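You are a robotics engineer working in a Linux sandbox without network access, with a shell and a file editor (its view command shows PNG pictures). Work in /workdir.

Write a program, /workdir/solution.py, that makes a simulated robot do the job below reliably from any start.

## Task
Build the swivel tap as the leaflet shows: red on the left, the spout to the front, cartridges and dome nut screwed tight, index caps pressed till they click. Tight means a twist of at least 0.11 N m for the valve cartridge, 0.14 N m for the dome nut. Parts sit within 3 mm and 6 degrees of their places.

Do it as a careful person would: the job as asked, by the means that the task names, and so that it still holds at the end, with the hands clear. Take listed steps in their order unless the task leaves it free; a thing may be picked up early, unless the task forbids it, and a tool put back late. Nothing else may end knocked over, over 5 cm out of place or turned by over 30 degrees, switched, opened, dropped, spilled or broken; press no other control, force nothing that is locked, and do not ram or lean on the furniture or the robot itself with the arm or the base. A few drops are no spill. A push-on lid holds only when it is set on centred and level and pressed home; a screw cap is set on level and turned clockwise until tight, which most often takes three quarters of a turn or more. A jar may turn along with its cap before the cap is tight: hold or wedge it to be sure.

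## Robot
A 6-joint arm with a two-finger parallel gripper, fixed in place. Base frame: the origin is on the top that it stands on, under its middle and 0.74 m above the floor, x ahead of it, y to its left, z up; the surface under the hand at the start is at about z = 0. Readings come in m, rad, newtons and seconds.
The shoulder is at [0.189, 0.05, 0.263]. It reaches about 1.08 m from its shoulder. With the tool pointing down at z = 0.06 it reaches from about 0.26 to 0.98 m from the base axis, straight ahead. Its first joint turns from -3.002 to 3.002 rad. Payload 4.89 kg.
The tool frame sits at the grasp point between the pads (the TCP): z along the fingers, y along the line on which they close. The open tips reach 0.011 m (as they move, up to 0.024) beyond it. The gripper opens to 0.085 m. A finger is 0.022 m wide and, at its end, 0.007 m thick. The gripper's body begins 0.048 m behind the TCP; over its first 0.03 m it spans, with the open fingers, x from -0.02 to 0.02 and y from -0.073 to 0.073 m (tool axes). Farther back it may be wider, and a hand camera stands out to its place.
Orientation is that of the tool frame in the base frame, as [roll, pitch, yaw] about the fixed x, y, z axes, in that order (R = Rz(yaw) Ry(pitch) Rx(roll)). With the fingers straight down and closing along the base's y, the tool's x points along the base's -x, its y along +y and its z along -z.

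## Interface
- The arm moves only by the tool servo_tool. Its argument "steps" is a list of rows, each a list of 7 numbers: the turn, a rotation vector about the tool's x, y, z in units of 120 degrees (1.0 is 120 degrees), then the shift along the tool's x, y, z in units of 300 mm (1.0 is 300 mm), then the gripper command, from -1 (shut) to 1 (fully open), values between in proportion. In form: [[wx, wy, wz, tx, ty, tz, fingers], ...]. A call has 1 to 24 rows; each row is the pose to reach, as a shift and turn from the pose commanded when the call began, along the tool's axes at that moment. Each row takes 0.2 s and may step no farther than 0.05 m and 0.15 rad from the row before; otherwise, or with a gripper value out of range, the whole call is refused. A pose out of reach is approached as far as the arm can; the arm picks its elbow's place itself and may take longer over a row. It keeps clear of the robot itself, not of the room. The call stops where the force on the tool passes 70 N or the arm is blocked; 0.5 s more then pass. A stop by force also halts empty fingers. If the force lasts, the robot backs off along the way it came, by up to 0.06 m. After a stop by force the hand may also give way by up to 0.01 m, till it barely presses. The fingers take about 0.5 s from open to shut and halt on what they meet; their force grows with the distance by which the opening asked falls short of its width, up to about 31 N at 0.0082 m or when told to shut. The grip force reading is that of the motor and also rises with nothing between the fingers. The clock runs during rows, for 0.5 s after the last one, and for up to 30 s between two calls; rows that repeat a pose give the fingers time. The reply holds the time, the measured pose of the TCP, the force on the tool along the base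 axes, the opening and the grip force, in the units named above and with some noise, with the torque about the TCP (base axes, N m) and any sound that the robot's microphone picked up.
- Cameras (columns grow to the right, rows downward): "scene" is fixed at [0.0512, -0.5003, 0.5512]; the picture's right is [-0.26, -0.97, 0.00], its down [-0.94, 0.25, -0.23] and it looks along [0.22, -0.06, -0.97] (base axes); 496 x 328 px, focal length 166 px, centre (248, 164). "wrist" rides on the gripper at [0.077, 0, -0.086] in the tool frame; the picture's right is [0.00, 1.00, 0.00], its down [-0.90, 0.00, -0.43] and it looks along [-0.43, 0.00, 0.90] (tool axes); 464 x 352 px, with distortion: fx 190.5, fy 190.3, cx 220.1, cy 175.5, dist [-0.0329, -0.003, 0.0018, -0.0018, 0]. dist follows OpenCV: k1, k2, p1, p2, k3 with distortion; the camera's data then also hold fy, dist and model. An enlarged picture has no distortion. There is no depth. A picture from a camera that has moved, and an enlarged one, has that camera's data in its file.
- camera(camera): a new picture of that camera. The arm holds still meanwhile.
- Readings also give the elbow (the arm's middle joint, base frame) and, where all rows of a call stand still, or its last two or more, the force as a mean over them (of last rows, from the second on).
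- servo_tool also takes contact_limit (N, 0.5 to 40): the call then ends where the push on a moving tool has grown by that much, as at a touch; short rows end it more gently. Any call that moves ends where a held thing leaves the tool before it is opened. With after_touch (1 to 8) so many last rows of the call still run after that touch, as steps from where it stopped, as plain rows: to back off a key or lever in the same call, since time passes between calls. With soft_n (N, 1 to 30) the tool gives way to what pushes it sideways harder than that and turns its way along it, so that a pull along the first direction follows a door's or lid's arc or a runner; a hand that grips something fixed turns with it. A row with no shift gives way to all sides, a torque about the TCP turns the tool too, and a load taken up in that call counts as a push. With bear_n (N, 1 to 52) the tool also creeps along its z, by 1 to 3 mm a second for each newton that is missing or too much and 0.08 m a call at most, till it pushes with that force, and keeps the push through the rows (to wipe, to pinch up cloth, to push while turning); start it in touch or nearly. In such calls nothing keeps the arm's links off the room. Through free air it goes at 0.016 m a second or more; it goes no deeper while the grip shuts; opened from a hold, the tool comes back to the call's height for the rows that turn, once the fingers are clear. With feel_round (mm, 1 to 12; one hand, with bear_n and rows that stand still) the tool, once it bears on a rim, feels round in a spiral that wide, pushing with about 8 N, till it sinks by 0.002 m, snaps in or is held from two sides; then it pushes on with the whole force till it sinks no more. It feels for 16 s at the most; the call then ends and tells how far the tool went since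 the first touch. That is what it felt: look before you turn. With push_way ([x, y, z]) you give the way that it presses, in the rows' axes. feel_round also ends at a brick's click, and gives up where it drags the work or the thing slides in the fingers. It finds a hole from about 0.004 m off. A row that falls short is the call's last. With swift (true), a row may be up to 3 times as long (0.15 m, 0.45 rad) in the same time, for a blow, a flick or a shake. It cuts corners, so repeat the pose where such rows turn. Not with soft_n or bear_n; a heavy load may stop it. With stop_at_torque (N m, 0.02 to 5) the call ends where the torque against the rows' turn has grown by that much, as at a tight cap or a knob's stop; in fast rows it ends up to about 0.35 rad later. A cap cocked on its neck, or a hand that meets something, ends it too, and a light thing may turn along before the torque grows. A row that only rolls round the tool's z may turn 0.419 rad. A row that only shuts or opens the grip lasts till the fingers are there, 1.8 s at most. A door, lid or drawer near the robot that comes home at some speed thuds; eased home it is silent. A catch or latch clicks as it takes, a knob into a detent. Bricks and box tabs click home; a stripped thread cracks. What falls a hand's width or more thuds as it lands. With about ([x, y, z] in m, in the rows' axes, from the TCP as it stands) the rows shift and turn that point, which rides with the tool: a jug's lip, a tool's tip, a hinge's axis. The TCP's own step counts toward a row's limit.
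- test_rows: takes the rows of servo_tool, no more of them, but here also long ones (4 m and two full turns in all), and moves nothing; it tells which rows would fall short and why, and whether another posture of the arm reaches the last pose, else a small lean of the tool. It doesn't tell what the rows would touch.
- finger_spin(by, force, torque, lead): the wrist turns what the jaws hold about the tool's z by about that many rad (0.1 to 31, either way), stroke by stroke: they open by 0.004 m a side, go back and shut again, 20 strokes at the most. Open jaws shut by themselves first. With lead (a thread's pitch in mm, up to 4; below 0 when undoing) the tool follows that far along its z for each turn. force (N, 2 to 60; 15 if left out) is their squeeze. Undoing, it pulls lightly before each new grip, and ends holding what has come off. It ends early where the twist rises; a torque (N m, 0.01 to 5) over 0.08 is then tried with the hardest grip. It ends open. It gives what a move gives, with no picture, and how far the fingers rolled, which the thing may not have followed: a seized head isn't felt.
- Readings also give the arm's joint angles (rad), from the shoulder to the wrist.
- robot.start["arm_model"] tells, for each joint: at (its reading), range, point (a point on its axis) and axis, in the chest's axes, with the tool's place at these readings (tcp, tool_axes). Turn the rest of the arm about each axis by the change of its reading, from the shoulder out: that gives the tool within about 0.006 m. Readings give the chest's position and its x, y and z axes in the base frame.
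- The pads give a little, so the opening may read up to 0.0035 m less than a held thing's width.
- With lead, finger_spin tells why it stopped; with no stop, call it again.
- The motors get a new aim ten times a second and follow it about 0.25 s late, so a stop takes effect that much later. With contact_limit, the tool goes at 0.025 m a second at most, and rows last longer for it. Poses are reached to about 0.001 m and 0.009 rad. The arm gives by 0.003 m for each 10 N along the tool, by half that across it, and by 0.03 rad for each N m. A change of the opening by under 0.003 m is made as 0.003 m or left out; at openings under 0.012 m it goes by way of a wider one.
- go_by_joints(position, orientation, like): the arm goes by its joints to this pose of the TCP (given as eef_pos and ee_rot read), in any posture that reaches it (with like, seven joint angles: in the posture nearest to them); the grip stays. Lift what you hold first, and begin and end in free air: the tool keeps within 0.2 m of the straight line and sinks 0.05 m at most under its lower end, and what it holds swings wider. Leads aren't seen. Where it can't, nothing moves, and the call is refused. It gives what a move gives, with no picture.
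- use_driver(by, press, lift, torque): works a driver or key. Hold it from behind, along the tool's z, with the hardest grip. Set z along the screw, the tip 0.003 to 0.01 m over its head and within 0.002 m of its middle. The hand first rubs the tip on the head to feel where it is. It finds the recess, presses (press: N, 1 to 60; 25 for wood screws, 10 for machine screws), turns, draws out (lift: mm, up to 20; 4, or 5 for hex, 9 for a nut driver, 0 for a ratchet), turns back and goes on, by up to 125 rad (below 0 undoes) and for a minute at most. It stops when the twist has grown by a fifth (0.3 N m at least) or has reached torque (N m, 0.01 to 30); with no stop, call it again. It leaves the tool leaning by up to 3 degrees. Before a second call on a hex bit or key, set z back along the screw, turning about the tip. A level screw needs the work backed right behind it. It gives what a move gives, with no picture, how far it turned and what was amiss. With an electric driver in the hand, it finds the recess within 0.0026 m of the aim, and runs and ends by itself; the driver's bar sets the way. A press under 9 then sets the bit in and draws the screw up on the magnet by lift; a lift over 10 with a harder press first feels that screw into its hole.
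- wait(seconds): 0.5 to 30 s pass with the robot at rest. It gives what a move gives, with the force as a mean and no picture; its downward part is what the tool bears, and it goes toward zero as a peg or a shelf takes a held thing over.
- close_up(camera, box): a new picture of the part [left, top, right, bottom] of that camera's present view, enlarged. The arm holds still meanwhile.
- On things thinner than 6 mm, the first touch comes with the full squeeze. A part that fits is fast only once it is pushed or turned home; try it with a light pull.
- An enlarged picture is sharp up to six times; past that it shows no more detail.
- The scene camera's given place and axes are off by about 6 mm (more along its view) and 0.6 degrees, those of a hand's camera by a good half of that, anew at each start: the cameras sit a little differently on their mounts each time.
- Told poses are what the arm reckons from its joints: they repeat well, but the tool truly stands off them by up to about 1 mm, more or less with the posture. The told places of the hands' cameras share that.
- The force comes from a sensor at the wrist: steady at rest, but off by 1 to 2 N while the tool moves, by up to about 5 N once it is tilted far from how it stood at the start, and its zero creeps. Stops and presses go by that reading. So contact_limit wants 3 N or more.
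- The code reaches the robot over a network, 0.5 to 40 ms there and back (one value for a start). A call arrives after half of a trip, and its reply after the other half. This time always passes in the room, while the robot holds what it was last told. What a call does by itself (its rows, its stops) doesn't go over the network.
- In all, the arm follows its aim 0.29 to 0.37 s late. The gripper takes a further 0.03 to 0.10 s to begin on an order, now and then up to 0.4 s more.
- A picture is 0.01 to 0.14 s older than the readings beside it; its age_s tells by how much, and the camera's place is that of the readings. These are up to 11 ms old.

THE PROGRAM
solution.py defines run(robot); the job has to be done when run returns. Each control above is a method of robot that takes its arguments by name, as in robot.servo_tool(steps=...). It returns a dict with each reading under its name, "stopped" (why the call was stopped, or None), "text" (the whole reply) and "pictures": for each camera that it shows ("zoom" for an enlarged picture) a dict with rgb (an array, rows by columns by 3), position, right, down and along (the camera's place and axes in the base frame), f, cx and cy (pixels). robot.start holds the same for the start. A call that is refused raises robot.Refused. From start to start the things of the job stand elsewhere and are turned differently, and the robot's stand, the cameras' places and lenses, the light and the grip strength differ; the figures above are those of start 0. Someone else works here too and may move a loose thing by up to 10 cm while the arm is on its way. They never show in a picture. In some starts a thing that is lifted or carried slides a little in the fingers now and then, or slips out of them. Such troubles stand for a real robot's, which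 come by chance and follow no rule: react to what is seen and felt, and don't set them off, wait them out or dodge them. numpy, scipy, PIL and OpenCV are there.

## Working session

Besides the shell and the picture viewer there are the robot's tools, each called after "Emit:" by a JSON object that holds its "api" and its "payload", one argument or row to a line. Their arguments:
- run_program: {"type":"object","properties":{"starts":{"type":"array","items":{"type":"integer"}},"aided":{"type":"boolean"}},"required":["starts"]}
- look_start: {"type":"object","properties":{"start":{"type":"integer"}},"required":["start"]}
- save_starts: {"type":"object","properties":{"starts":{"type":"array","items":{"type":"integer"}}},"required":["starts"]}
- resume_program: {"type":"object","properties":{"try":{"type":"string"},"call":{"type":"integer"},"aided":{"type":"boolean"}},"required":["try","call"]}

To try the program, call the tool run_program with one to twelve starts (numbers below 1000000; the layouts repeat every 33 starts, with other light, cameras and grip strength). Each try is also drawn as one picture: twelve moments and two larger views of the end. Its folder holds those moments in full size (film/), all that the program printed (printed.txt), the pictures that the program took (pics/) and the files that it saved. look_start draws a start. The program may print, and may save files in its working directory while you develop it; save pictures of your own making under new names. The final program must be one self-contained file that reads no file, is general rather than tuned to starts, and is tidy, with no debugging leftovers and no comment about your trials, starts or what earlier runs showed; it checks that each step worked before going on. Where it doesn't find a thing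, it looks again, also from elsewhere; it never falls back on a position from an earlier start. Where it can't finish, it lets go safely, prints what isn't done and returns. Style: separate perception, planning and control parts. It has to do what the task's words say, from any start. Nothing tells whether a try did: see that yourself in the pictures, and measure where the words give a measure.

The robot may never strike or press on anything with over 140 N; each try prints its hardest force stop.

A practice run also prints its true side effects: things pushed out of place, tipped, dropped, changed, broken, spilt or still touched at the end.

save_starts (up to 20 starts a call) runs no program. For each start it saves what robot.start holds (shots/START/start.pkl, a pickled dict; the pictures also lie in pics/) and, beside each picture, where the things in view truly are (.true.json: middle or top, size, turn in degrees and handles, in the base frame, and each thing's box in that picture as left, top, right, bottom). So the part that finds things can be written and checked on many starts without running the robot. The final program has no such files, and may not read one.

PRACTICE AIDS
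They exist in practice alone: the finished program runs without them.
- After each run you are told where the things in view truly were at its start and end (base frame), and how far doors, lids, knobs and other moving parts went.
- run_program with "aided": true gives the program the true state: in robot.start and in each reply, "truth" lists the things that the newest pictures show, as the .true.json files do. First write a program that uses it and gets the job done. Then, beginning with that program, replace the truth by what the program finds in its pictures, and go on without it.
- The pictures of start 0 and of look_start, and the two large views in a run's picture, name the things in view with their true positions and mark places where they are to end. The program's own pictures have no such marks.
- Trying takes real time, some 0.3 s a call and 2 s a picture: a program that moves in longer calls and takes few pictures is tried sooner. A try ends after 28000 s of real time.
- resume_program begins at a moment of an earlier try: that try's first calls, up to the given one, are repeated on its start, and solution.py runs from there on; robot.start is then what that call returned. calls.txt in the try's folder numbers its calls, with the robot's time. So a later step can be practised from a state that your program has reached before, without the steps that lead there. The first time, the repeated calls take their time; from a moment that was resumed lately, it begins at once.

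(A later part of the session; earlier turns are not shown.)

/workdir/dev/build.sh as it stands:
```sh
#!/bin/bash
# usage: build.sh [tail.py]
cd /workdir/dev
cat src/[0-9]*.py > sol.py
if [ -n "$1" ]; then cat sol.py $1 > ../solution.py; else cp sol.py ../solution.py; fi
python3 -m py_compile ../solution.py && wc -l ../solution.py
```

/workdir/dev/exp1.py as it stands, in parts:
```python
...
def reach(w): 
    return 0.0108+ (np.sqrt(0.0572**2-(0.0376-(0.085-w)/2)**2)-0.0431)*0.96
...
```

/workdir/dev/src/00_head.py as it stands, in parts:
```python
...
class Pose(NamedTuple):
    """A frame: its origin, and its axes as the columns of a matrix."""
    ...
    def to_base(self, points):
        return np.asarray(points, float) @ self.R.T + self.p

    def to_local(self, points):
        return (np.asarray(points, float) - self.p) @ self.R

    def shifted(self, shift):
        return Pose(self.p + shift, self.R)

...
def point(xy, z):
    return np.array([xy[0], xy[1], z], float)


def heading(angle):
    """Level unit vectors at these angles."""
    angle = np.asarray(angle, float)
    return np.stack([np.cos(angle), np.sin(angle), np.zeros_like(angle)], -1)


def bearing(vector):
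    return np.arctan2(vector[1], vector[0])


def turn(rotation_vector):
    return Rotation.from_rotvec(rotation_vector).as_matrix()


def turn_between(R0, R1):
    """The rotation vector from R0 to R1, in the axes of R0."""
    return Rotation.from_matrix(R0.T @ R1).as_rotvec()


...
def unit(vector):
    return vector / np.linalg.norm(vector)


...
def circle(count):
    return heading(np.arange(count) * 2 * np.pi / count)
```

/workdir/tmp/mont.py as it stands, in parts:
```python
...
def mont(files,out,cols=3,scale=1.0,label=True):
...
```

View /workdir/tmp/a.png

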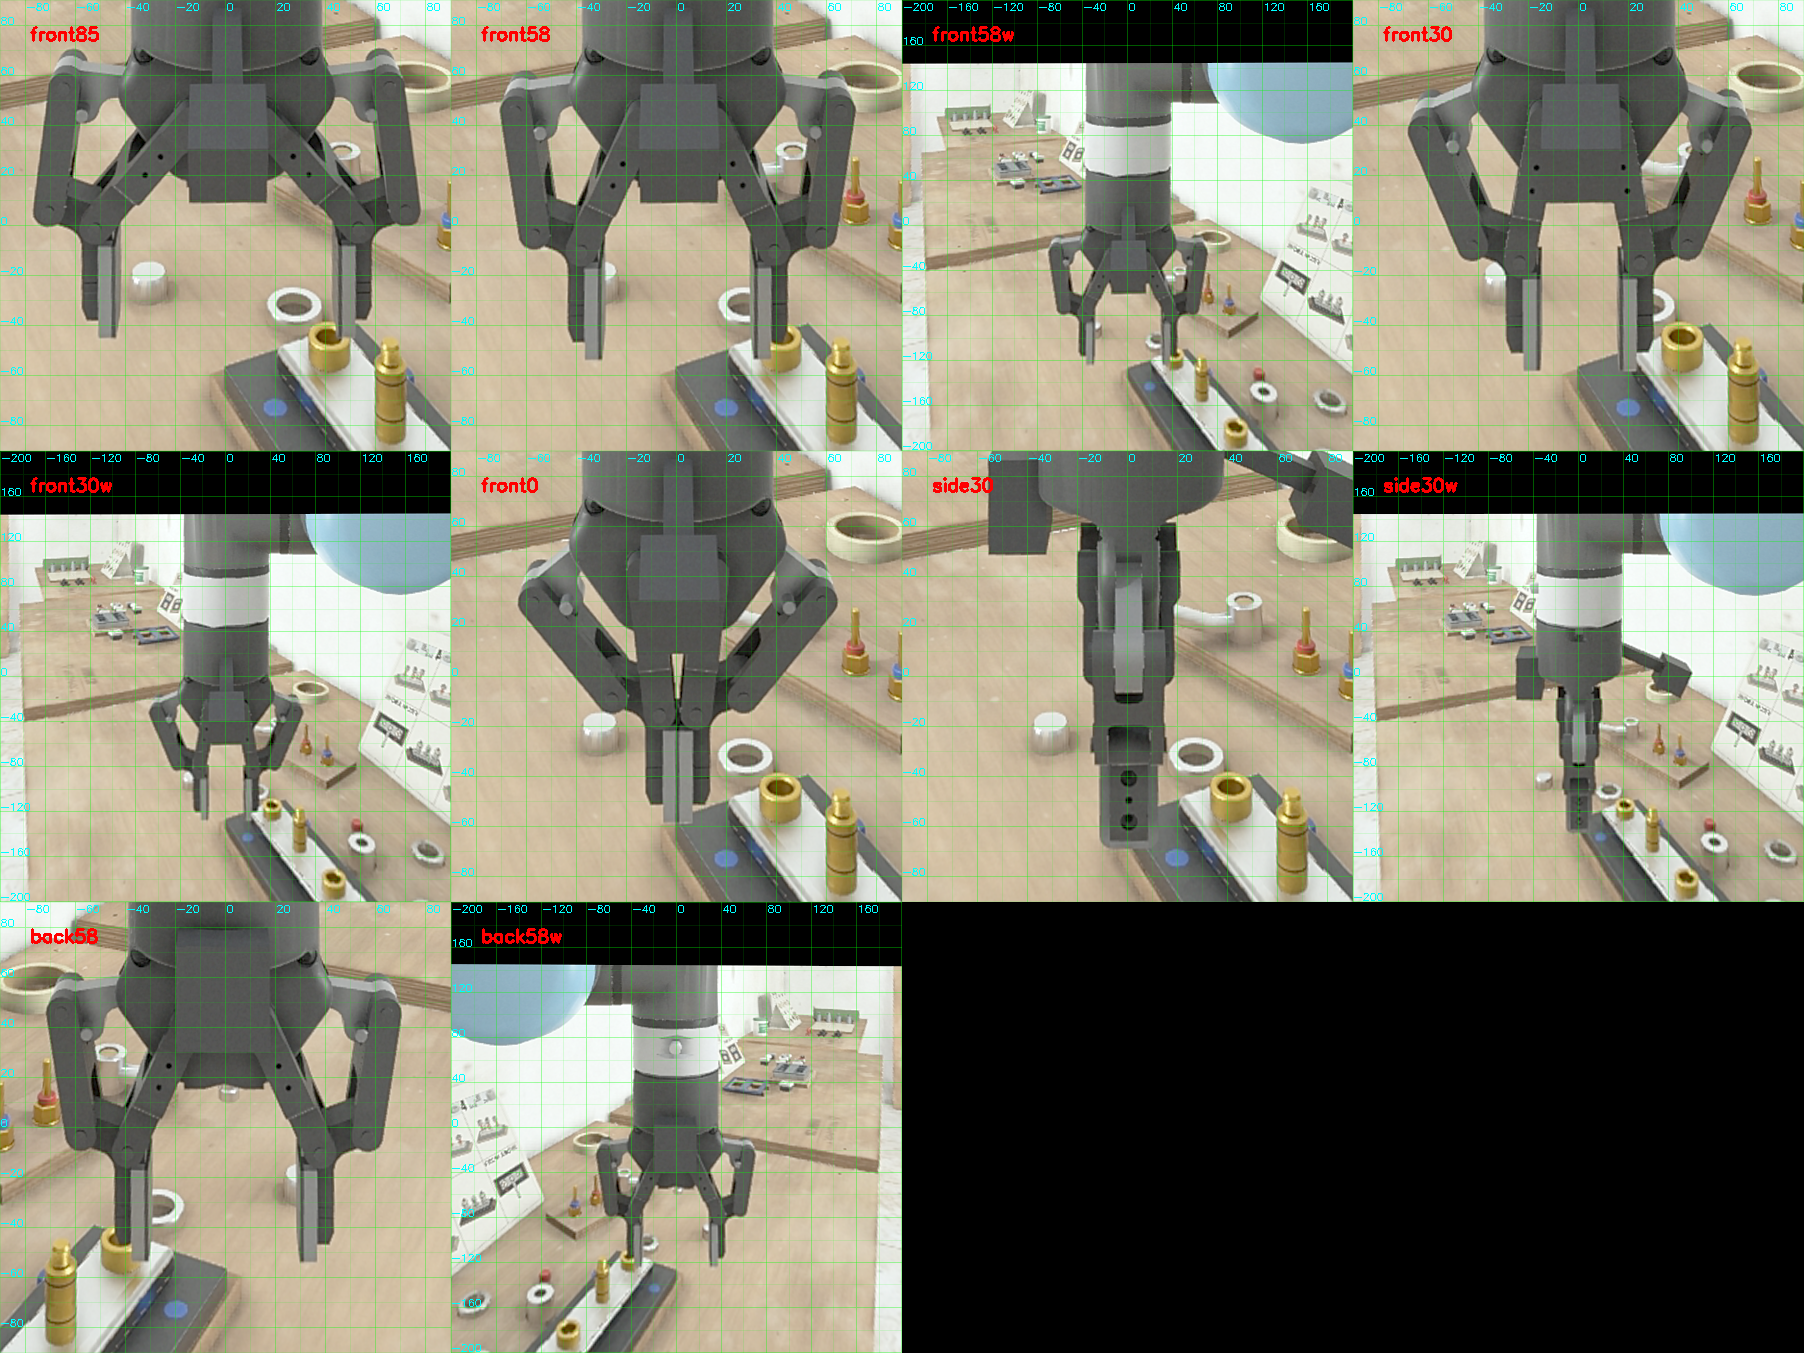

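```bash
cd /workdir/dev/src
cat > 10_kit.py <<'E'
# ======================================================================================
# The kit and the hand
# ======================================================================================

@dataclass(frozen=True)
class Kind:
    """A sort of part. All parts are round about an upright axis; heights count from the foot."""
    name: str
    height: float
    radius: float
    rims: tuple          # (radius, height) of each sharp circle that shows from above
    width: float         # across the place where it is gripped
    tips: float          # height of the fingertips in the grip
    entry: float         # height of the foot over the table where it first meets the tap
    seat: float          # height of the foot over the table when it is home
    rest: float = 0.0    # height of the foot over the table while it waits
    colour: str = ''


def _kind(name, height, radius, rims, colour='', **measures):
    """A Kind from measures in mm."""
    return Kind(name, height * MM, radius * MM, tuple((r * MM, h * MM) for r, h in rims),
                colour=colour, **{key: value * MM for key, value in measures.items()})


COLOURS = ('red', 'blue')
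CARTRIDGE = {colour: _kind(f'{colour} cartridge', 70, 13.5, [(8.9, 37), (3.0, 70)], colour,
                           width=22, tips=15, entry=74, seat=62, rest=6) for colour in COLOURS}
BASE_RING = _kind('base ring', 10, 24, [(22.5, 10), (15.65, 10)],
                  width=47, tips=1.5, entry=132, seat=58)
BEARING_RING = _kind('bearing ring', 9, 19, [(18.9, 9), (10.4, 9)],
                     width=38, tips=1.5, entry=116, seat=58)
SHROUD = _kind('shroud', 30, 21, [(18.95, 30), (9.6, 30)],
               width=42, tips=12, entry=132, seat=68)
SPOUT = _kind('spout', 37, 18, [(17.5, 37), (10.7, 37)],
              width=36, tips=29, entry=116, seat=67, rest=18)
HANDLE = _kind('handle', 24, 23, [(20.6, 24), (4.0, 24)],
               width=45, tips=4, entry=132, seat=99)
NUT = _kind('dome nut', 20.5, 17, [(14.0, 20.5)],
            width=33, tips=4, entry=116, seat=104.5)
CAP = {colour: _kind(f'{colour} cap', 13, 9.5, [(7.95, 13)], colour,
                     width=19, tips=2, entry=132, seat=123) for colour in COLOURS}

# The body, in its own frame: x to the right as seen from the front, y to the back.
STATION = {'red': -76 * MM, 'middle': 0.0, 'blue': 76 * MM}
DOT_FRONT, DOT_RADIUS = 43.2 * MM, 8 * MM
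DECK_TOP, BAR_TOP, SOCKET_TOP, STUD_TOP = 36 * MM, 58 * MM, 74 * MM, 116 * MM
BOARD_HALF, DECK_HALF, BAR_HALF = (143 * MM, 61 * MM), (131 * MM, 58 * MM), (101 * MM, 26 * MM)
SOCKET_RIMS = (14.3 * MM, 10.5 * MM)
STUD_RIM = 5 * MM

# The hand, in the tool frame.
FULL_OPENING = 85 * MM
CAMERA_MOUNT = Pose(np.array([0.0768, 0.0, -0.0862]),
                    Rotation.from_euler('xyz', [-0.4446, 0.0, np.pi / 2]).as_matrix())


def tip_reach(opening):
    """How far the fingertips stand out beyond the TCP; they swing forward as they close."""
    return np.interp(opening / MM, [8, 19, 28, 38, 48, 58, 70, 85],
                     [24.3, 24.1, 23.6, 22.9, 21.3, 19.5, 16.0, 10.8]) * MM


E
cat > 20_view.py <<'E'
# ======================================================================================
# Perception
# ======================================================================================

def ramp(value, low, high):
    """0 at low, 1 at high, level beyond both."""
    return np.clip((value - low) / (high - low), 0.0, 1.0)


def tints(rgb):
    """How red (against green) and how yellow (against blue) colours are, whatever the light."""
    total = rgb.sum(-1) + 20.0
    return (rgb[..., 0] - rgb[..., 1]) / total, (rgb[..., 1] - rgb[..., 2]) / total


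def likeness(rgb, colour):
    """From 0 to 1, how much colours look like red or blue plastic, or like brass."""
    red, yellow = tints(rgb)
    if colour == 'red':
        return ramp(red - 1.5 * np.maximum(yellow, 0), 0.06, 0.2)
    if colour == 'blue':
        return ramp(-yellow - red, 0.04, 0.18)
    return ramp(yellow, 0.14, 0.22)


class View:
    """A picture and the camera that took it."""

    def __init__(self, picture, mount=CAMERA_MOUNT, hand=None):
        self.rgb = np.asarray(picture['rgb'], np.float32)
        self.focal = np.array([picture['f'], picture.get('fy', picture['f'])])
        self.centre = np.array([picture['cx'], picture['cy']])
        self.distortion = picture.get('dist')
        axes = np.stack([picture['right'], picture['down'], picture['along']], 1)
        axes = Rotation.from_matrix(axes).as_matrix() @ CAMERA_MOUNT.R.T
        self.tool = Pose(np.array(picture['position']) - axes @ CAMERA_MOUNT.p, axes)
        self.set_mount(mount)
        self.clear = np.ones(self.rgb.shape[:2], np.float32)
        if hand is not None:
            self._blank(hand)

    def set_mount(self, mount):
        self.camera = Pose(self.tool.to_base(mount.p), self.tool.R @ mount.R)

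    def _blank(self, blocks):
        """Marks what the hand's own blocks (corners in the tool frame) hide."""
        for corners in blocks:
            pixels = self.project(self.tool.to_base(corners), bend=False)
            if np.isfinite(pixels).all():
                cv2.fillConvexPoly(self.clear, cv2.convexHull(pixels.astype(np.int32)), 0.0)
        margin = 2 * int(0.015 * self.focal[0]) + 1
        self.clear = cv2.erode(self.clear, np.ones((margin, margin), np.uint8))

    def project(self, points, bend=True):
        """Pixels of points; not a number for those behind the camera."""
        local = self.camera.to_local(points)
        depth = np.where(local[..., 2] > 0.01, local[..., 2], np.nan)
        x, y = local[..., 0] / depth, local[..., 1] / depth
        if bend and self.distortion is not None:
            k1, k2, p1, p2, k3 = self.distortion
            r2 = np.minimum(x * x + y * y, 4.0)
            scale = 1 + r2 * (k1 + r2 * (k2 + r2 * k3))
            x, y = (x * scale + 2 * p1 * x * y + p2 * (r2 + 2 * x * x),
                    y * scale + p1 * (r2 + 2 * y * y) + 2 * p2 * x * y)
        return np.stack([x, y], -1) * self.focal + self.centre

    def sample(self, points, image=None):
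        """Values of the picture (or of an image like it) at points; not a number where unseen."""
        image = self.rgb if image is None else image
        pixels = np.nan_to_num(self.project(points), nan=-9.0).astype(np.float32) - 0.5
        shape = pixels.shape[:-1]
        pixels = np.clip(pixels, -9, 9999).reshape(-1, shape[-1] if shape else 1, 2)
        values = cv2.remap(image, pixels, None, cv2.INTER_LINEAR).astype(np.float32)
        values[cv2.remap(self.clear, pixels, None, cv2.INTER_LINEAR) < 0.999] = np.nan
        return values.reshape(shape + image.shape[2:])

    def slide_to(self, place, z):
        """The point at height z that shows on the same pixel as this place."""
        ray = place - self.camera.p
        return self.camera.p + ray * (z - self.camera.p[2]) / ray[2]


class Grid:
    """Square cells over a level patch, in the axes of a frame."""

    def __init__(self, frame, half, cell):
        self.frame, self.cell = frame, cell
        self.middle = np.round(np.array([half[1], half[0]]) / cell).astype(int)
        rows, columns = np.indices(2 * self.middle + 1)
        self.floor = self.place(rows, columns)

    def place(self, row, column):
        x, y = (column - self.middle[1]) * self.cell, (row - self.middle[0]) * self.cell
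        return self.frame.to_base(np.stack([x, y, np.zeros_like(x)], -1))

    def index(self, points):
        local = self.frame.to_local(points)
        return local[..., 1] / self.cell + self.middle[0], local[..., 0] / self.cell + self.middle[1]

    def level(self, z):
        return self.floor + z * UP


def level_frame(xy, angle=0.0):
    return Pose(point(xy, 0.0), turn(angle * UP))


def mean_seen(values, otherwise=0.0):
    """The mean over the last axis, with what is unseen counted as `otherwise`."""
    return np.where(np.isnan(values), otherwise, values).mean(-1)


# ---- the body ------------------------------------------------------------------------

def find_body(view):
    """The frame of the body in a view, and how well it matches, from 0 to 1.

    The body is a dark deck under a bright bar with three brass fittings. The front is told by
    the coloured dots, as far as they show.
    """
    light = view.rgb.mean(-1)
    brass = likeness(view.rgb, 'brass')
    red, yellow = tints(view.rgb)
    grey = ramp(red + yellow, 0.13, 0.07)
    dark = ramp(light / np.median(light), 0.75, 0.5)
    outline = [(x, y) for x in np.linspace(-0.115, 0.115, 7) for y in (-0.047, 0.047)]
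    outline += [(x, y) for x in (-0.12, 0.12) for y in (-0.02, 0.02)]
    around = [(x, y) for x in (-0.1, 0.0, 0.1) for y in (-0.12, 0.12)] + [(-0.2, 0), (0.2, 0)]
    cues = [
        (dark, [(x, y, DECK_TOP) for x, y in outline]),
        (grey * (1 - dark), [(x, y, BAR_TOP) for x in (-0.04, 0.04) for y in (-0.012, 0.012)]),
        (brass, [(STATION['red'], 0, SOCKET_TOP) + 0.012 * way for way in circle(6)]),
        (brass, [(STATION['blue'], 0, SOCKET_TOP) + 0.012 * way for way in circle(6)]),
        (brass, [(0, 0, z) for z in np.linspace(0.07, 0.11, 4)]),
        (1 - dark, [(x, y, 0.0) for x, y in around]),
    ]
    grid = Grid(level_frame((0, 0)), (1.1, 1.1), 4 * MM)
    post = np.nan_to_num(view.sample(grid.level(0.09), brass))
    seeds = grid.floor[post > 0.25]
    if len(seeds) == 0:
        return None, 0.0
    seeds = seeds[::len(seeds) // 1500 + 1]
    best = (0.0, None)
    for angle in np.arange(0, np.pi, np.radians(3)):
        R = turn(angle * UP)
        fits = [mean_seen(view.sample(seeds[:, None] + np.array(points) @ R.T, image), 0.2)
                for image, points in cues]
        match = np.exp(np.mean(np.log(np.array(fits) + 0.1), 0)) - 0.1
        if match.max() > best[0]:
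            best = (match.max(), level_frame(seeds[match.argmax()], angle))
    match, body = best
    if body is None:
        return None, 0.0
    turned = level_frame(body.p, bearing(-body.R[:, 0]))
    return max(body, turned, key=lambda frame: dots_shown(view, frame)), match


def dot_place(body, colour):
    return body.to_base([STATION[colour], -DOT_FRONT, DECK_TOP])


def dots_shown(view, body):
    """How plainly the red and the blue dot show where this body frame has them, from 0 to 1."""
    patch = np.concatenate([circle(8) * r for r in (2 * MM, 5 * MM)])
    return np.mean([mean_seen(likeness(view.sample(dot_place(body, colour) + patch), colour))
                    for colour in COLOURS])


E
cd /workdir; dev/build.sh; cat > tmp/t_body.py <<'E'
import sys,time,pickle; sys.path[:0]=['/workdir/dev','/workdir/tmp']
from sol import *; from mont import mont
ims=[]
for s in range(20):
    d=pickle.load(open(f'shots/{s}/start.pkl','rb')); out=[]
    for c in('scene','wrist'):
        v=View(d['pictures'][c]); t=time.time(); b,m=find_body(v)
        out.append(f"{c} m={m:.2f} "+(f"p={np.round(b.p[:2],3)} a={np.degrees(bearing(b.R[:,0])):.0f} dots={dots_shown(v,b):.2f} t={time.time()-t:.1f}" if b else ''))
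    print(s,*out,sep=' | ')
E
python3 tmp/t_body.py
```

```text
307 ../solution.py
0 | scene m=0.64 p=[ 0.296 -0.556] a=135 dots=0.87 t=0.1 | wrist m=0.75 p=[ 0.308 -0.54 ] a=135 dots=0.91 t=0.1
1 | scene m=0.62 p=[ 0.608 -0.116] a=-180 dots=0.63 t=0.1 | wrist m=0.70 p=[ 0.596 -0.116] a=177 dots=0.95 t=0.1
2 | scene m=0.78 p=[ 0.592 -0.136] a=0 dots=0.58 t=0.1 | wrist m=0.66 p=[ 0.592 -0.136] a=-3 dots=0.59 t=0.1
3 | scene m=0.64 p=[ 0.588 -0.14 ] a=0 dots=0.72 t=0.1 | wrist m=0.24 p=[ 0.66 -0.14] a=0 dots=0.00 t=0.1
4 | scene m=0.73 p=[ 0.592 -0.224] a=-180 dots=0.02 t=0.1 | wrist m=0.68 p=[ 0.596 -0.22 ] a=177 dots=0.89 t=0.1
5 | scene m=0.39 p=[0.22  0.548] a=-93 dots=0.89 t=0.0 | wrist m=0.83 p=[0.212 0.552] a=-90 dots=0.96 t=0.1
6 | scene m=0.64 p=[0.544 0.24 ] a=-129 dots=0.77 t=0.1 | wrist m=0.86 p=[0.548 0.228] a=-135 dots=0.10 t=0.1
7 | scene m=0.74 p=[ 0.596 -0.18 ] a=-180 dots=0.13 t=0.1 | wrist m=0.85 p=[ 0.6   -0.164] a=177 dots=0.58 t=0.1
8 | scene m=0.73 p=[ 0.54  -0.092] a=0 dots=0.54 t=0.1 | wrist m=0.75 p=[ 0.544 -0.088] a=-3 dots=0.66 t=0.1
9 | scene m=0.80 p=[ 0.6  -0.06] a=-180 dots=0.48 t=0.1 | wrist m=0.73 p=[ 0.596 -0.072] a=-180 dots=0.92 t=0.1
10 | scene m=0.50 p=[ 0.224 -0.452] a=-93 dots=0.90 t=0.0 | wrist m=0.24 p=[ 0.164 -0.552] a=18 dots=0.00 t=0.1
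11 | scene m=0.77 p=[ 0.588 -0.172] a=3 dots=0.00 t=0.1 | wrist m=0.79 p=[ 0.6   -0.172] a=0 dots=0.00 t=0.1
12 | scene m=0.67 p=[ 0.548 -0.228] a=174 dots=0.03 t=0.1 | wrist m=0.55 p=[ 0.552 -0.216] a=-177 dots=0.79 t=0.1
13 | scene m=0.76 p=[ 0.544 -0.056] a=-180 dots=0.40 t=0.2 | wrist m=0.82 p=[ 0.544 -0.06 ] a=-180 dots=0.85 t=0.1
14 | scene m=0.76 p=[ 0.54 -0.22] a=-180 dots=0.27 t=0.1 | wrist m=0.59 p=[ 0.548 -0.228] a=-180 dots=0.98 t=0.1
15 | scene m=0.56 p=[ 0.376 -0.468] a=135 dots=0.51 t=0.1 | wrist m=0.63 p=[ 0.376 -0.468] a=135 dots=0.91 t=0.1
16 | scene m=0.72 p=[ 0.596 -0.208] a=-177 dots=0.09 t=0.1 | wrist m=0.76 p=[ 0.596 -0.216] a=-177 dots=0.23 t=0.1
17 | scene m=0.70 p=[ 0.592 -0.172] a=-180 dots=0.04 t=0.1 | wrist m=0.78 p=[ 0.596 -0.172] a=-180 dots=0.95 t=0.1
18 | scene m=0.64 p=[ 0.592 -0.176] a=-180 dots=0.12 t=0.0 | wrist m=0.53 p=[ 0.6   -0.156] a=0 dots=0.00 t=0.1
19 | scene m=0.71 p=[ 0.584 -0.148] a=0 dots=0.34 t=0.1 | wrist m=0.79 p=[ 0.592 -0.136] a=-3 dots=0.29 t=0.1
```

```bash
cd /workdir/dev/src
cat > 22_rims.py <<'E'
# ---- circles -------------------------------------------------------------------------

def edge_channels(rgb):
    """Brightness and two tints, scaled so that a step of 0.1 is a plain edge in any of them."""
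    red, yellow = tints(rgb)
    return np.stack([0.5 * np.log(rgb.mean(-1) + 15.0), 1.5 * red, 1.5 * yellow], -1)


def ring_offsets(radius, cell):
    """Offsets from the middle of a square kernel that holds a circle, as complex numbers."""
    span = np.arange(-int(radius / cell) - 2, int(radius / cell) + 3) * cell
    return span[None, :] + 1j * span[:, None]


class Plan:
    """A view redrawn as seen from straight above, true to scale at one height."""

    def __init__(self, view, grid, z):
        self.cell = grid.cell
        rgb = view.sample(grid.level(z))
        seen = np.isfinite(rgb[..., 0]).astype(np.float32)
        self.seen = cv2.erode(seen, np.ones((7, 7), np.uint8))
        self.rgb = np.nan_to_num(rgb)
        smooth = cv2.GaussianBlur(edge_channels(self.rgb), (0, 0), 0.9)
        along_y, along_x = np.gradient(smooth, axis=(0, 1))
        doubled = ((along_x + 1j * along_y) ** 2).sum(-1)
        self.edges = doubled / (np.abs(doubled) + 0.012 ** 2) * self.seen

    def rim(self, radius):
        """For each cell, how much of a circle of this radius shows round it, up to 1."""
        offsets = ring_offsets(radius, self.cell)
        weight = np.exp(-0.5 * ((np.abs(offsets) - radius) / (0.6 * self.cell)) ** 2)
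        kernel = weight / weight.sum() * np.exp(2j * np.angle(offsets))
        return self._filter(self.edges.real, kernel.real) + self._filter(self.edges.imag, kernel.imag)

    def band(self, image, inner, outer):
        """For each cell, the mean of an image over a ring-shaped band round it."""
        distance = np.abs(ring_offsets(outer, self.cell))
        kernel = (distance >= inner) & (distance <= outer)
        return self._filter(image * self.seen, kernel / kernel.sum())

    @staticmethod
    def _filter(image, kernel):
        return cv2.filter2D(image.astype(np.float32), -1, kernel.astype(np.float32),
                            borderType=cv2.BORDER_CONSTANT)


def trace_rims(view, frame, rims, window):
    """The edges that lie nearest to a part's rims, as rows of (place, radius, height), and the
    share of the rims that is in view."""
    ways = circle(64)
    steps = np.linspace(-2 * window, 2 * window, 41)
    found, seen = [], []
    for radius, height in rims:
        places = frame.to_base(ways[:, None] * (radius + steps)[:, None] + height * UP)
        profiles = edge_channels(view.sample(places))
        visible = np.isfinite(profiles).all((1, 2))
        slope = ndimage.gaussian_filter1d(np.nan_to_num(profiles), 2.5, axis=1, order=1, mode='nearest')
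        strength = np.linalg.norm(slope, axis=-1) * 2.5 * np.sqrt(2 * np.pi)
        inner = strength[:, 1:-1]
        peaks = (inner > strength[:, :-2]) & (inner >= strength[:, 2:]) & (inner > 0.025)
        merit = peaks * np.sqrt(inner) * np.exp(-0.5 * (steps[1:-1] / window) ** 2)
        for row in np.flatnonzero(visible & (merit.max(1) > 0)):
            k = merit[row].argmax() + 1
            before, peak, after = strength[row, k - 1:k + 2]
            fraction = 0.5 * (before - after) / (before - 2 * peak + after)
            place = places[row, k] + fraction * (places[row, k + 1] - places[row, k])
            found.append([*place, radius, height])
        seen.append(visible.mean())
    return np.array(found).reshape(-1, 5), np.mean(seen)


def rim_errors(view, frame, edges):
    """How far traced edges lie outside the rims of a part with this frame."""
    eye = frame.to_local(view.camera.p)
    rays = frame.to_local(edges[:, :3]) - eye
    hits = eye + rays * ((edges[:, 4] - eye[2]) / rays[:, 2])[:, None]
    return np.hypot(hits[:, 0], hits[:, 1]) - edges[:, 3]


def fit_rims(view, frame_of, spread, rims, windows=(1.5 * MM, 0.8 * MM, 0.6 * MM)):
    """Fits a part's rims to the edges in a view.

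    frame_of turns the unknowns into the part's frame; they start at zero and are expected to stay
    within about `spread`. Gives the frame and the share of the rims that lies on edges.
    """
    spread = np.asarray(spread, float)
    unknowns = np.zeros(len(spread))
    for window in windows:
        edges, seen = trace_rims(view, frame_of(unknowns), rims, window)
        if len(edges) < 16 or seen < 0.4:
            return frame_of(unknowns), 0.0

        def errors(x):
            return np.concatenate([rim_errors(view, frame_of(x), edges) / (0.3 * window), x / spread])

        unknowns = least_squares(errors, unknowns, loss='cauchy', x_scale=spread).x
    frame = frame_of(unknowns)
    on_edge = np.abs(rim_errors(view, frame, edges)) < 0.45 * MM
    return frame, on_edge.sum() / (64 * len(rims) * max(seen, 0.7))


def fit_upright(view, foot, rims, search):
    """The foot of an upright part near this one, and how well its rims fit there."""
    grid = Grid(level_frame(foot), np.full(2, search + rims[0][0] + 4 * MM), 0.6 * MM)
    plans = {height: Plan(view, grid, foot[2] + height) for height in {h for _, h in rims}}
    response = sum(plans[height].rim(radius) for radius, height in rims)
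    response[np.linalg.norm(grid.floor - grid.frame.p, axis=-1) > search] = -np.inf
    start = point(grid.floor.reshape(-1, 3)[response.argmax()], foot[2])
    frame, fit = fit_rims(view, lambda x: Pose(start + point(x, 0), np.eye(3)), (3 * MM, 3 * MM), rims)
    return frame.p, fit


# ---- the camera's mount --------------------------------------------------------------

BODY_MARKS = ([((STATION[colour], -DOT_FRONT, DECK_TOP), [(DOT_RADIUS, 0.0)]) for colour in COLOURS]
              + [((STATION[colour], 0.0, SOCKET_TOP), [(r, 0.0) for r in SOCKET_RIMS]) for colour in COLOURS]
              + [((0.0, 0.0, STUD_TOP), [(STUD_RIM, 0.0)])])


def sight_marks(view, body, search):
    """The marks of the bare body that a view shows, as (view, place on the body, pixel)."""
    sightings = []
    for mark, rims in BODY_MARKS:
        place, fit = fit_upright(view, body.to_base(mark), rims, min(search, 1.5 * rims[0][0]))
        if fit > 0.55:
            sightings.append((view, np.array(mark), view.project(place)))
    return sightings


def solve_mount(sightings, body):
    """The camera's true mount and the body's frame that explain the sightings best, and the
    typical error that is left."""
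    spread = np.array([4 * MM] * 3 + [0.008] * 3 + [0.02, 0.02, 0.1])

    def unpack(x):
        mount = Pose(CAMERA_MOUNT.p + x[:3], turn(x[3:6]) @ CAMERA_MOUNT.R)
        return mount, level_frame(body.p[:2] + x[6:8], bearing(body.R[:, 0]) + x[8])

    def misses(x):
        mount, frame = unpack(x)
        result = []
        for view, mark, pixel in sightings:
            view.set_mount(mount)
            place = frame.to_base(mark)
            result.append((view.project(place) - pixel) / view.focal * np.linalg.norm(place - view.camera.p))
        return np.array(result)

    def errors(x):
        return np.concatenate([misses(x).ravel() / (0.25 * MM), x / spread])

    x = least_squares(errors, np.zeros(9), loss='soft_l1', x_scale=spread).x
    x = least_squares(errors, x, loss='cauchy', x_scale=spread).x
    return (*unpack(x), np.median(np.linalg.norm(misses(x), axis=1)))


E
cat > 30_plan.py <<'E'
# ======================================================================================
# Planning
# ======================================================================================

def tool_axes(yaw, tilt=0.0):
    """Fingers down with the camera's side towards yaw; a tilt swings the fingers to that side."""
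    return turn(yaw * UP) @ np.diag([1.0, -1.0, -1.0]) @ turn([0.0, tilt, 0.0])


class Kinematics:
    """What the arm can reach with its elbow up, and paths that keep the wrist off its stop."""

    SPIN_LIMIT = 2.9

    def __init__(self, start):
        model = start['arm_model']
        points = np.array(model['point']) + start['chest position']
        across = np.array(model['axis'][1])

        def length(a, b):
            return np.linalg.norm(np.cross(points[b] - points[a], across))

        self.shoulder = point(points[0], points[1][2])
        self.upper_arm, self.forearm, self.wrist_link = length(1, 3), length(3, 4), length(4, 5)
        self.side_offset = (points[5] - points[0]) @ across
        self.hand_length = np.linalg.norm(np.cross(np.array(model['tcp']) - model['point'][5], model['axis'][5]))

    def _wrist(self, p, along):
        """Where the forearm ends, from the shoulder, and the way from there to the hand."""
        wrist = p - self.hand_length * along - self.shoulder
        radius = max(np.hypot(wrist[0], wrist[1]), self.side_offset)
        swing = bearing(wrist) - np.arcsin(self.side_offset / radius)
        across = heading(swing + np.pi / 2)
        outward = unit(np.cross(along, across))
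        end = wrist - self.wrist_link * outward
        return np.array([end @ heading(swing), end[2]]), outward

    def spin(self, pose):
        """The angle of the last joint."""
        _, outward = self._wrist(pose.p, pose.R[:, 2])
        return np.arctan2(outward @ pose.R[:, 1], -outward @ pose.R[:, 0])

    def with_spin(self, p, along, spin):
        _, outward = self._wrist(p, along)
        x = turn(spin * along) @ -outward
        return Pose(p, np.stack([x, np.cross(along, x), along], 1))

    def slack(self, pose):
        """How far inside the arm's reach a pose lies; below zero when it is out of reach."""
        end, _ = self._wrist(pose.p, pose.R[:, 2])
        if abs(self.spin(pose)) > self.SPIN_LIMIT:
            return -1.0
        return min(self.upper_arm + self.forearm - 0.008 - np.linalg.norm(end), end[0] - 0.135)

    def path(self, start, goal, count=40):
        """Poses along the straight way, bent outward where that would pass close to the shoulder."""
        spins = self.spin(start), self.spin(goal)
        nearest = min(gap(start.p, self.shoulder), gap(goal.p, self.shoulder), 0.38)
        poses = []
        for s in np.linspace(0, 1, count):
            p = start.p + s * (goal.p - start.p)
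            out = point(p - self.shoulder, 0)
            p = p + unit(out) * max(0.0, nearest - np.linalg.norm(out))
            along = unit((1 - s) * start.R[:, 2] + s * goal.R[:, 2])
            poses.append(self.with_spin(p, along, (1 - s) * spins[0] + s * spins[1]))
        return poses


def hand_blocks(opening):
    """The fingers and the palm as blocks of eight corners, in the tool frame."""
    pad, tip = opening / 2, tip_reach(opening)
    knuckle = 0.064 + 0.11 * opening

    def block(half_x, *outline):
        return np.array([(x, y, z) for x in (-half_x, half_x) for y, z in outline])

    finger = [
        block(0.011, (pad, tip), (pad + 0.007, tip), (pad, tip - 0.04), (pad + 0.007, tip - 0.04)),
        block(0.009, (pad + 0.007, tip - 0.006), (pad + 0.0135, tip - 0.006),
              (pad + 0.007, tip - 0.04), (pad + 0.0135, tip - 0.04)),
        block(0.019, (pad, tip - 0.038), (pad + 0.016, tip - 0.038), (0.004, -0.075), (0.022, -0.075)),
        block(0.014, (pad + 0.014, tip - 0.039), (pad + 0.033, tip - 0.039), (0.035, -0.085), (knuckle, -0.085)),
    ]
    palm = block(0.021, (-0.018, -0.048), (0.018, -0.048), (-0.04, -0.085), (0.04, -0.085))
    return finger + [corners * (1, -1, 1) for corners in finger] + [palm]


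def hand_points(opening):
    """Points spread over the hand, its camera and the wrist, in the tool frame."""
    def box(xs, ys, zs):
        return np.array([(x, y, z) for x in xs for z in zs for y in ys])

    blocks = hand_blocks(opening) + [box((0.058, 0.102), (-0.017, 0.017), (-0.076, -0.118)),
                                     box((-0.058, -0.03), (-0.019, 0.019), (-0.082, -0.13))]
    points = []
    for corners in blocks:
        cube = corners.reshape(2, 2, 2, 3)
        for axis in range(3):
            span = np.linalg.norm(np.diff(cube, axis=axis), axis=-1).max()
            shares = np.linspace(0, 1, int(span / (0.012 if axis == 1 else 0.009)) + 2)
            cube = np.moveaxis(np.tensordot(np.stack([1 - shares, shares], 1), cube, (1, axis)), 0, axis)
        points.append(cube.reshape(-1, 3))
    points += [circle(16) * 0.04 - z * UP for z in np.arange(0.088, 0.3, 0.03)]
    return np.concatenate(points)


@dataclass
class Obstacles:
    """Upright posts and blocks that stand on the table, and whatever else is not bare table."""
    posts: list = field(default_factory=list)     # (place, radius, top)
    blocks: list = field(default_factory=list)    # (frame, half sizes, top)
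    table: object = None

    def clearance(self, points):
        """The least distance from any of the points to an obstacle; below zero inside one."""
        def distance(beside, above):
            outside = np.hypot(np.maximum(beside, 0), np.maximum(above, 0))
            return (outside + np.minimum(np.maximum(beside, above), 0)).min()

        distances = [1.0]
        if self.posts:
            places, radii, tops = (np.array(column) for column in zip(*self.posts))
            near = np.linalg.norm(places[:, :2] - points[:, :2].mean(0), axis=1) < 0.25
            low = points[points[:, 2] < tops.max() + 0.03]
            if near.any() and len(low):
                beside = np.linalg.norm(low[:, None, :2] - places[near, :2], axis=-1) - radii[near]
                distances.append(distance(beside, low[:, 2:] - tops[near]))
        for frame, half, top in self.blocks:
            over = np.abs(frame.to_local(points)[:, :2]) - half
            beside = np.linalg.norm(np.maximum(over, 0), axis=1) + np.minimum(over.max(1), 0)
            distances.append(distance(beside, points[:, 2] - top))
        if self.table is not None:
            distances.append(self.table.clearance(points).min())
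        return min(distances)


E
cat > 40_control.py <<'E'
# ======================================================================================
# Control
# ======================================================================================

class Trouble(Exception):
    """A step did not go as planned."""


class Arm:
    """Moves the tool by poses in the base frame, and keeps track of the pose last commanded."""

    ROW_SHIFT, ROW_TURN, MAX_ROWS = 0.045, 0.115, 24

    def __init__(self, robot):
        self.robot = robot
        self.kinematics = Kinematics(robot.start)
        self._read(robot.start)
        self.aim = self.pose
        self.asked_opening = min(self.opening, FULL_OPENING)

    def _read(self, reply):
        self.reply = reply
        self.pose = Pose(np.array(reply['eef_pos']), Rotation.from_euler('xyz', reply['ee_rot']).as_matrix())
        self.opening = reply['opening']
        return reply['stopped']

    def _row(self, pose):
        return [*turn_between(self.aim.R, pose.R) / np.radians(120), *self.aim.to_local(pose.p) / 0.3,
                2 * self.asked_opening / FULL_OPENING - 1]

    def _servo(self, poses, **options):
        """Goes through the poses, one row each; gives the reason of a stop, if there is one."""
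        for first in range(0, len(poses), self.MAX_ROWS):
            batch = poses[first:first + self.MAX_ROWS]
            stopped = self._read(self.robot.servo_tool(steps=[self._row(pose) for pose in batch], **options))
            if stopped:
                return stopped
            self.aim = batch[-1]
        return None

    def _paced(self, path, pace):
        """Rows along a path that start and end gently."""
        steps = [max(np.linalg.norm(b.p - a.p) / self.ROW_SHIFT,
                     np.linalg.norm(turn_between(a.R, b.R)) / self.ROW_TURN) for a, b in zip(path, path[1:])]
        progress = np.concatenate([[0], np.cumsum(steps)]) / pace
        count = int(np.ceil(progress[-1] + 2 * min(1.0, progress[-1])))
        speeds = np.minimum(1.0, (np.minimum(np.arange(count), np.arange(count)[::-1]) + 1) / 3)
        rows = []
        for reached in np.cumsum(speeds) / max(speeds.sum(), 1e-9) * progress[-1]:
            position = np.interp(reached, progress, np.arange(len(path)))
            k = min(int(position), len(path) - 2)
            rows.append(between(path[k], path[k + 1], position - k))
        return rows

    def travel(self, *goals, pace=1.0):
        """Moves through free air, from goal to goal."""
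        rows, start = [], self.aim
        for goal in goals:
            rows += self._paced(self.kinematics.path(start, goal), pace)
            start = goal
        stopped = self._servo(rows + [start])
        if stopped or np.linalg.norm(self.pose.p - start.p) > 0.01:
            self.aim = self.pose
            raise Trouble(f'a free move ended early: {stopped}')
        self.aim = between(self.aim, self.pose, 0.6)

    def can_reach(self, *goals):
        """Whether the robot itself finds the way through these goals free."""
        poses, start = [], self.aim
        for goal in goals:
            poses += self.kinematics.path(start, goal, self.MAX_ROWS // len(goals) + 1)[1:]
            start = goal
        try:
            verdict = self.robot.test_rows(steps=[self._row(pose) for pose in poses])
        except self.robot.Refused:
            return True
        return 'row' not in str(verdict.get('would fall short', ''))

    def settle_at(self, p, tolerance=0.35 * MM):
        """Nudges the tool until it reads this position; the joints move in small steps."""
        for _ in range(4):
            miss = p - self.pose.p
            if gap(p, self.pose.p) < tolerance and abs(miss[2]) < 1.0 * MM:
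                return
            stopped = self._servo([self.aim.shifted(0.8 * miss)] * 2)
            if stopped:
                self.aim = self.pose
                raise Trouble(f'a small move ended early: {stopped}')

    def probe(self, shift, limit, step):
        """Moves straight on until the push has grown by `limit`; tells whether it has."""
        start, count = self.aim, int(np.ceil(np.linalg.norm(shift) / step))
        poses = [start.shifted(shift * (k + 1) / count) for k in range(count)]
        stopped = self._servo(poses, contact_limit=limit)
        if stopped:
            way = unit(shift)
            self.aim = start.shifted(way * ((self.pose.p - start.p) @ way))
            if 'changed by as much as was asked' not in stopped:
                self.aim = self.pose
                raise Trouble(f'a guarded move ended early: {stopped}')
        return bool(stopped)

    def set_opening(self, opening):
        self.asked_opening = float(np.clip(opening, 0.0, FULL_OPENING))
        self._servo([self.aim])


def between(a, b, share):
    return Pose(a.p + share * (b.p - a.p), a.R @ turn(share * turn_between(a.R, b.R)))


class Camera:
    """Takes enlarged pictures with the wrist camera."""

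    def __init__(self, robot, arm):
        self.robot, self.arm = robot, arm
        self.lens = robot.start['pictures']['wrist']
        self.mount = CAMERA_MOUNT

    def _view(self, picture):
        return View(picture, self.mount, hand_blocks(self.arm.opening))

    def whole(self):
        return self._view(self.robot.camera(camera='wrist')['pictures']['wrist'])

    def close(self, place, radius):
        """A view of the ball with this radius round a place, as far as the camera can see it."""
        tool = self.arm.pose
        local = Pose(tool.to_base(self.mount.p), tool.R @ self.mount.R).to_local(place)
        size = np.array(self.lens['rgb'].shape[1::-1])
        middle = local[:2] / local[2] * self.lens['f'] + (self.lens['cx'], self.lens['cy'])
        half = size * np.clip(self.lens['f'] * radius * np.linalg.norm(local) / local[2] ** 2 / size[1], 1 / 12, 0.5)
        middle = np.clip(middle, half, size - half)
        box = [int(round(value)) for value in (*(middle - half), *(middle + half))]
        return self._view(self.robot.close_up(camera='wrist', box=box)['pictures']['zoom'])


E
cd /workdir; dev/build.sh; cat > tmp/t_cal.py <<'E'
import sys,time,pickle; sys.path[:0]=['/workdir/dev','/workdir/tmp']
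from sol import *; from mont import mont
P=pickle.load(open('runs/007_start5/cal5.pkl','rb'))
d=pickle.load(open('shots/5/start.pkl','rb'))
K=Kinematics(d); print(vars(K))
for s in (0,5,10):
    d=pickle.load(open(f'shots/{s}/start.pkl','rb')); p=Pose(np.array(d['eef_pos']),Rotation.from_euler('xyz',d['ee_rot']).as_matrix()); print(K.spin(p),d['joint angles'][-1],K.slack(p),np.abs(K.with_spin(p.p,p.R[:,2],K.spin(p)).R-p.R).max())
V=[View(P[f'body{i}'],hand=hand_blocks(0.085)) for i in range(21)]
b,m=find_body(V[0]); print(b.p,m,dots_shown(V[0],b))
for idx in [range(21),range(6),range(6,11),range(11,16),range(16,21),[0,2,5,8,12,18]]:
    body=b; vs=[V[i] for i in idx]; t=time.time()
    for v in vs: v.set_mount(CAMERA_MOUNT)
    for search in(0.012,0.003):
        S=[s for v in vs for s in sight_marks(v,body,search)]
        mount,body,err=solve_mount(S,body)
        print(len(S),np.round((mount.p-CAMERA_MOUNT.p)*1e3,2),np.round(Rotation.from_matrix(mount.R@CAMERA_MOUNT.R.T).as_rotvec()*1e3,1),np.round(body.p*1e3,2),round(np.degrees(bearing(body.R[:,0])),2),round(err*1e3,3),round(time.time()-t,1))
    if len(vs)==21:
        for mark,rims in BODY_MARKS:
            e=np.array([body.to_local(fit_upright(v,body.to_base(mark),rims,0.003)[0])-mark for v,mk,_ in S if np.allclose(mk,mark)])*1e3
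            print('  ',mark,len(e),np.round(e.mean(0),2),np.round(e.std(0),2))
P=pickle.load(open('runs/014_start2/p.pkl','rb')); ims=[]
for k in ['wrist85','wrist58','wrist30','wrist0']:
    v=View(P[k],hand=hand_blocks(P[k]['w'])); im=v.rgb.copy(); im[v.clear<1,1]+=60; ims.append(np.clip(im,0,255).astype(np.uint8)[:,:,::-1].copy())
mont(ims,'tmp/a.png',4); print(len(hand_points(0.05)))
E
python3 tmp/t_cal.py
```

```text
736 ../solution.py
{'shoulder': array([ 6.00e-02, -1.00e-04,  2.63e-01]), 'upper_arm': np.float64(0.4250527554475371), 'forearm': np.float64(0.39198082244742605), 'wrist_link': np.float64(9.043999999999719e-05), 'side_offset': np.float64(0.13401177), 'hand_length': np.float64(0.24198253635240993)}
-1.2033706829624649 -1.203 0.23283002872799946 1.1102230246251565e-16
0.6053329985892029 0.606 0.25627159686437984 2.220446049250313e-16
-2.0670406497107834 -2.068 -0.03989285735401382 4.360661137736699e-16
[0.212 0.548 0.   ] 0.823305 1.0
92 [-2.87 -2.72  0.32] [ 4.  -2.   4.7] [217.68 550.44   0.  ] -90.02 0.265 1.6
94 [-2.77 -2.74  0.3 ] [ 3.8 -2.3  4.7] [217.69 550.41   0.  ] -90.03 0.241 2.9
   (-0.076, -0.0432, 0.036000000000000004) 18 [-0.08 -0.07 -0.  ] [0.31 0.23 0.  ]
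   (0.076, -0.0432, 0.036000000000000004) 20 [-0.02 -0.02 -0.  ] [0.15 0.18 0.  ]
   (-0.076, 0.0, 0.074) 17 [ 0.07 -0.14 -0.  ] [0.38 0.41 0.  ]
   (0.076, 0.0, 0.074) 20 [-0.1   0.02 -0.  ] [0.14 0.24 0.  ]
   (0.0, 0.0, 0.116) 19 [ 0.01 -0.09 -0.  ] [0.16 0.18 0.  ]
28 [-2.87 -2.97  0.03] [ 4.1 -1.4  0.2] [217.61 550.37   0.  ] -89.75 0.176 0.5
29 [-3.14 -2.87  0.09] [ 4.6 -0.1  0.5] [217.66 550.39   0.  ] -89.81 0.198 0.9
23 [-3.22 -3.12  0.18] [ 3.6 -1.1  0.6] [217.5  550.62   0.  ] -89.8 0.143 0.4
25 [-3.26 -3.22  0.12] [ 3.2 -1.   0.6] [217.5  550.62   0.  ] -89.8 0.113 0.7
21 [-2.79 -3.19  0.15] [ 3.2 -2.3  1.3] [218.02 550.32   0.  ] -89.81 0.127 0.4
21 [-2.78 -3.05  0.15] [ 3.8 -2.3  1.1] [218.05 550.32   0.  ] -89.8 0.156 0.7
20 [-3.26 -3.52  0.19] [1.4 0.3 0.1] [217.54 550.39   0.  ] -89.83 0.219 0.4
22 [-3.18 -3.43  0.3 ] [ 1.8 -0.2  0.4] [217.53 550.36   0.  ] -89.82 0.215 0.8
26 [-2.71 -2.69  0.21] [ 4.7 -2.   3. ] [217.68 550.4    0.  ] -89.89 0.16 0.5
27 [-2.79 -2.72  0.26] [ 4.6 -1.7  3. ] [217.7  550.38   0.  ] -89.88 0.163 0.9
1588
```

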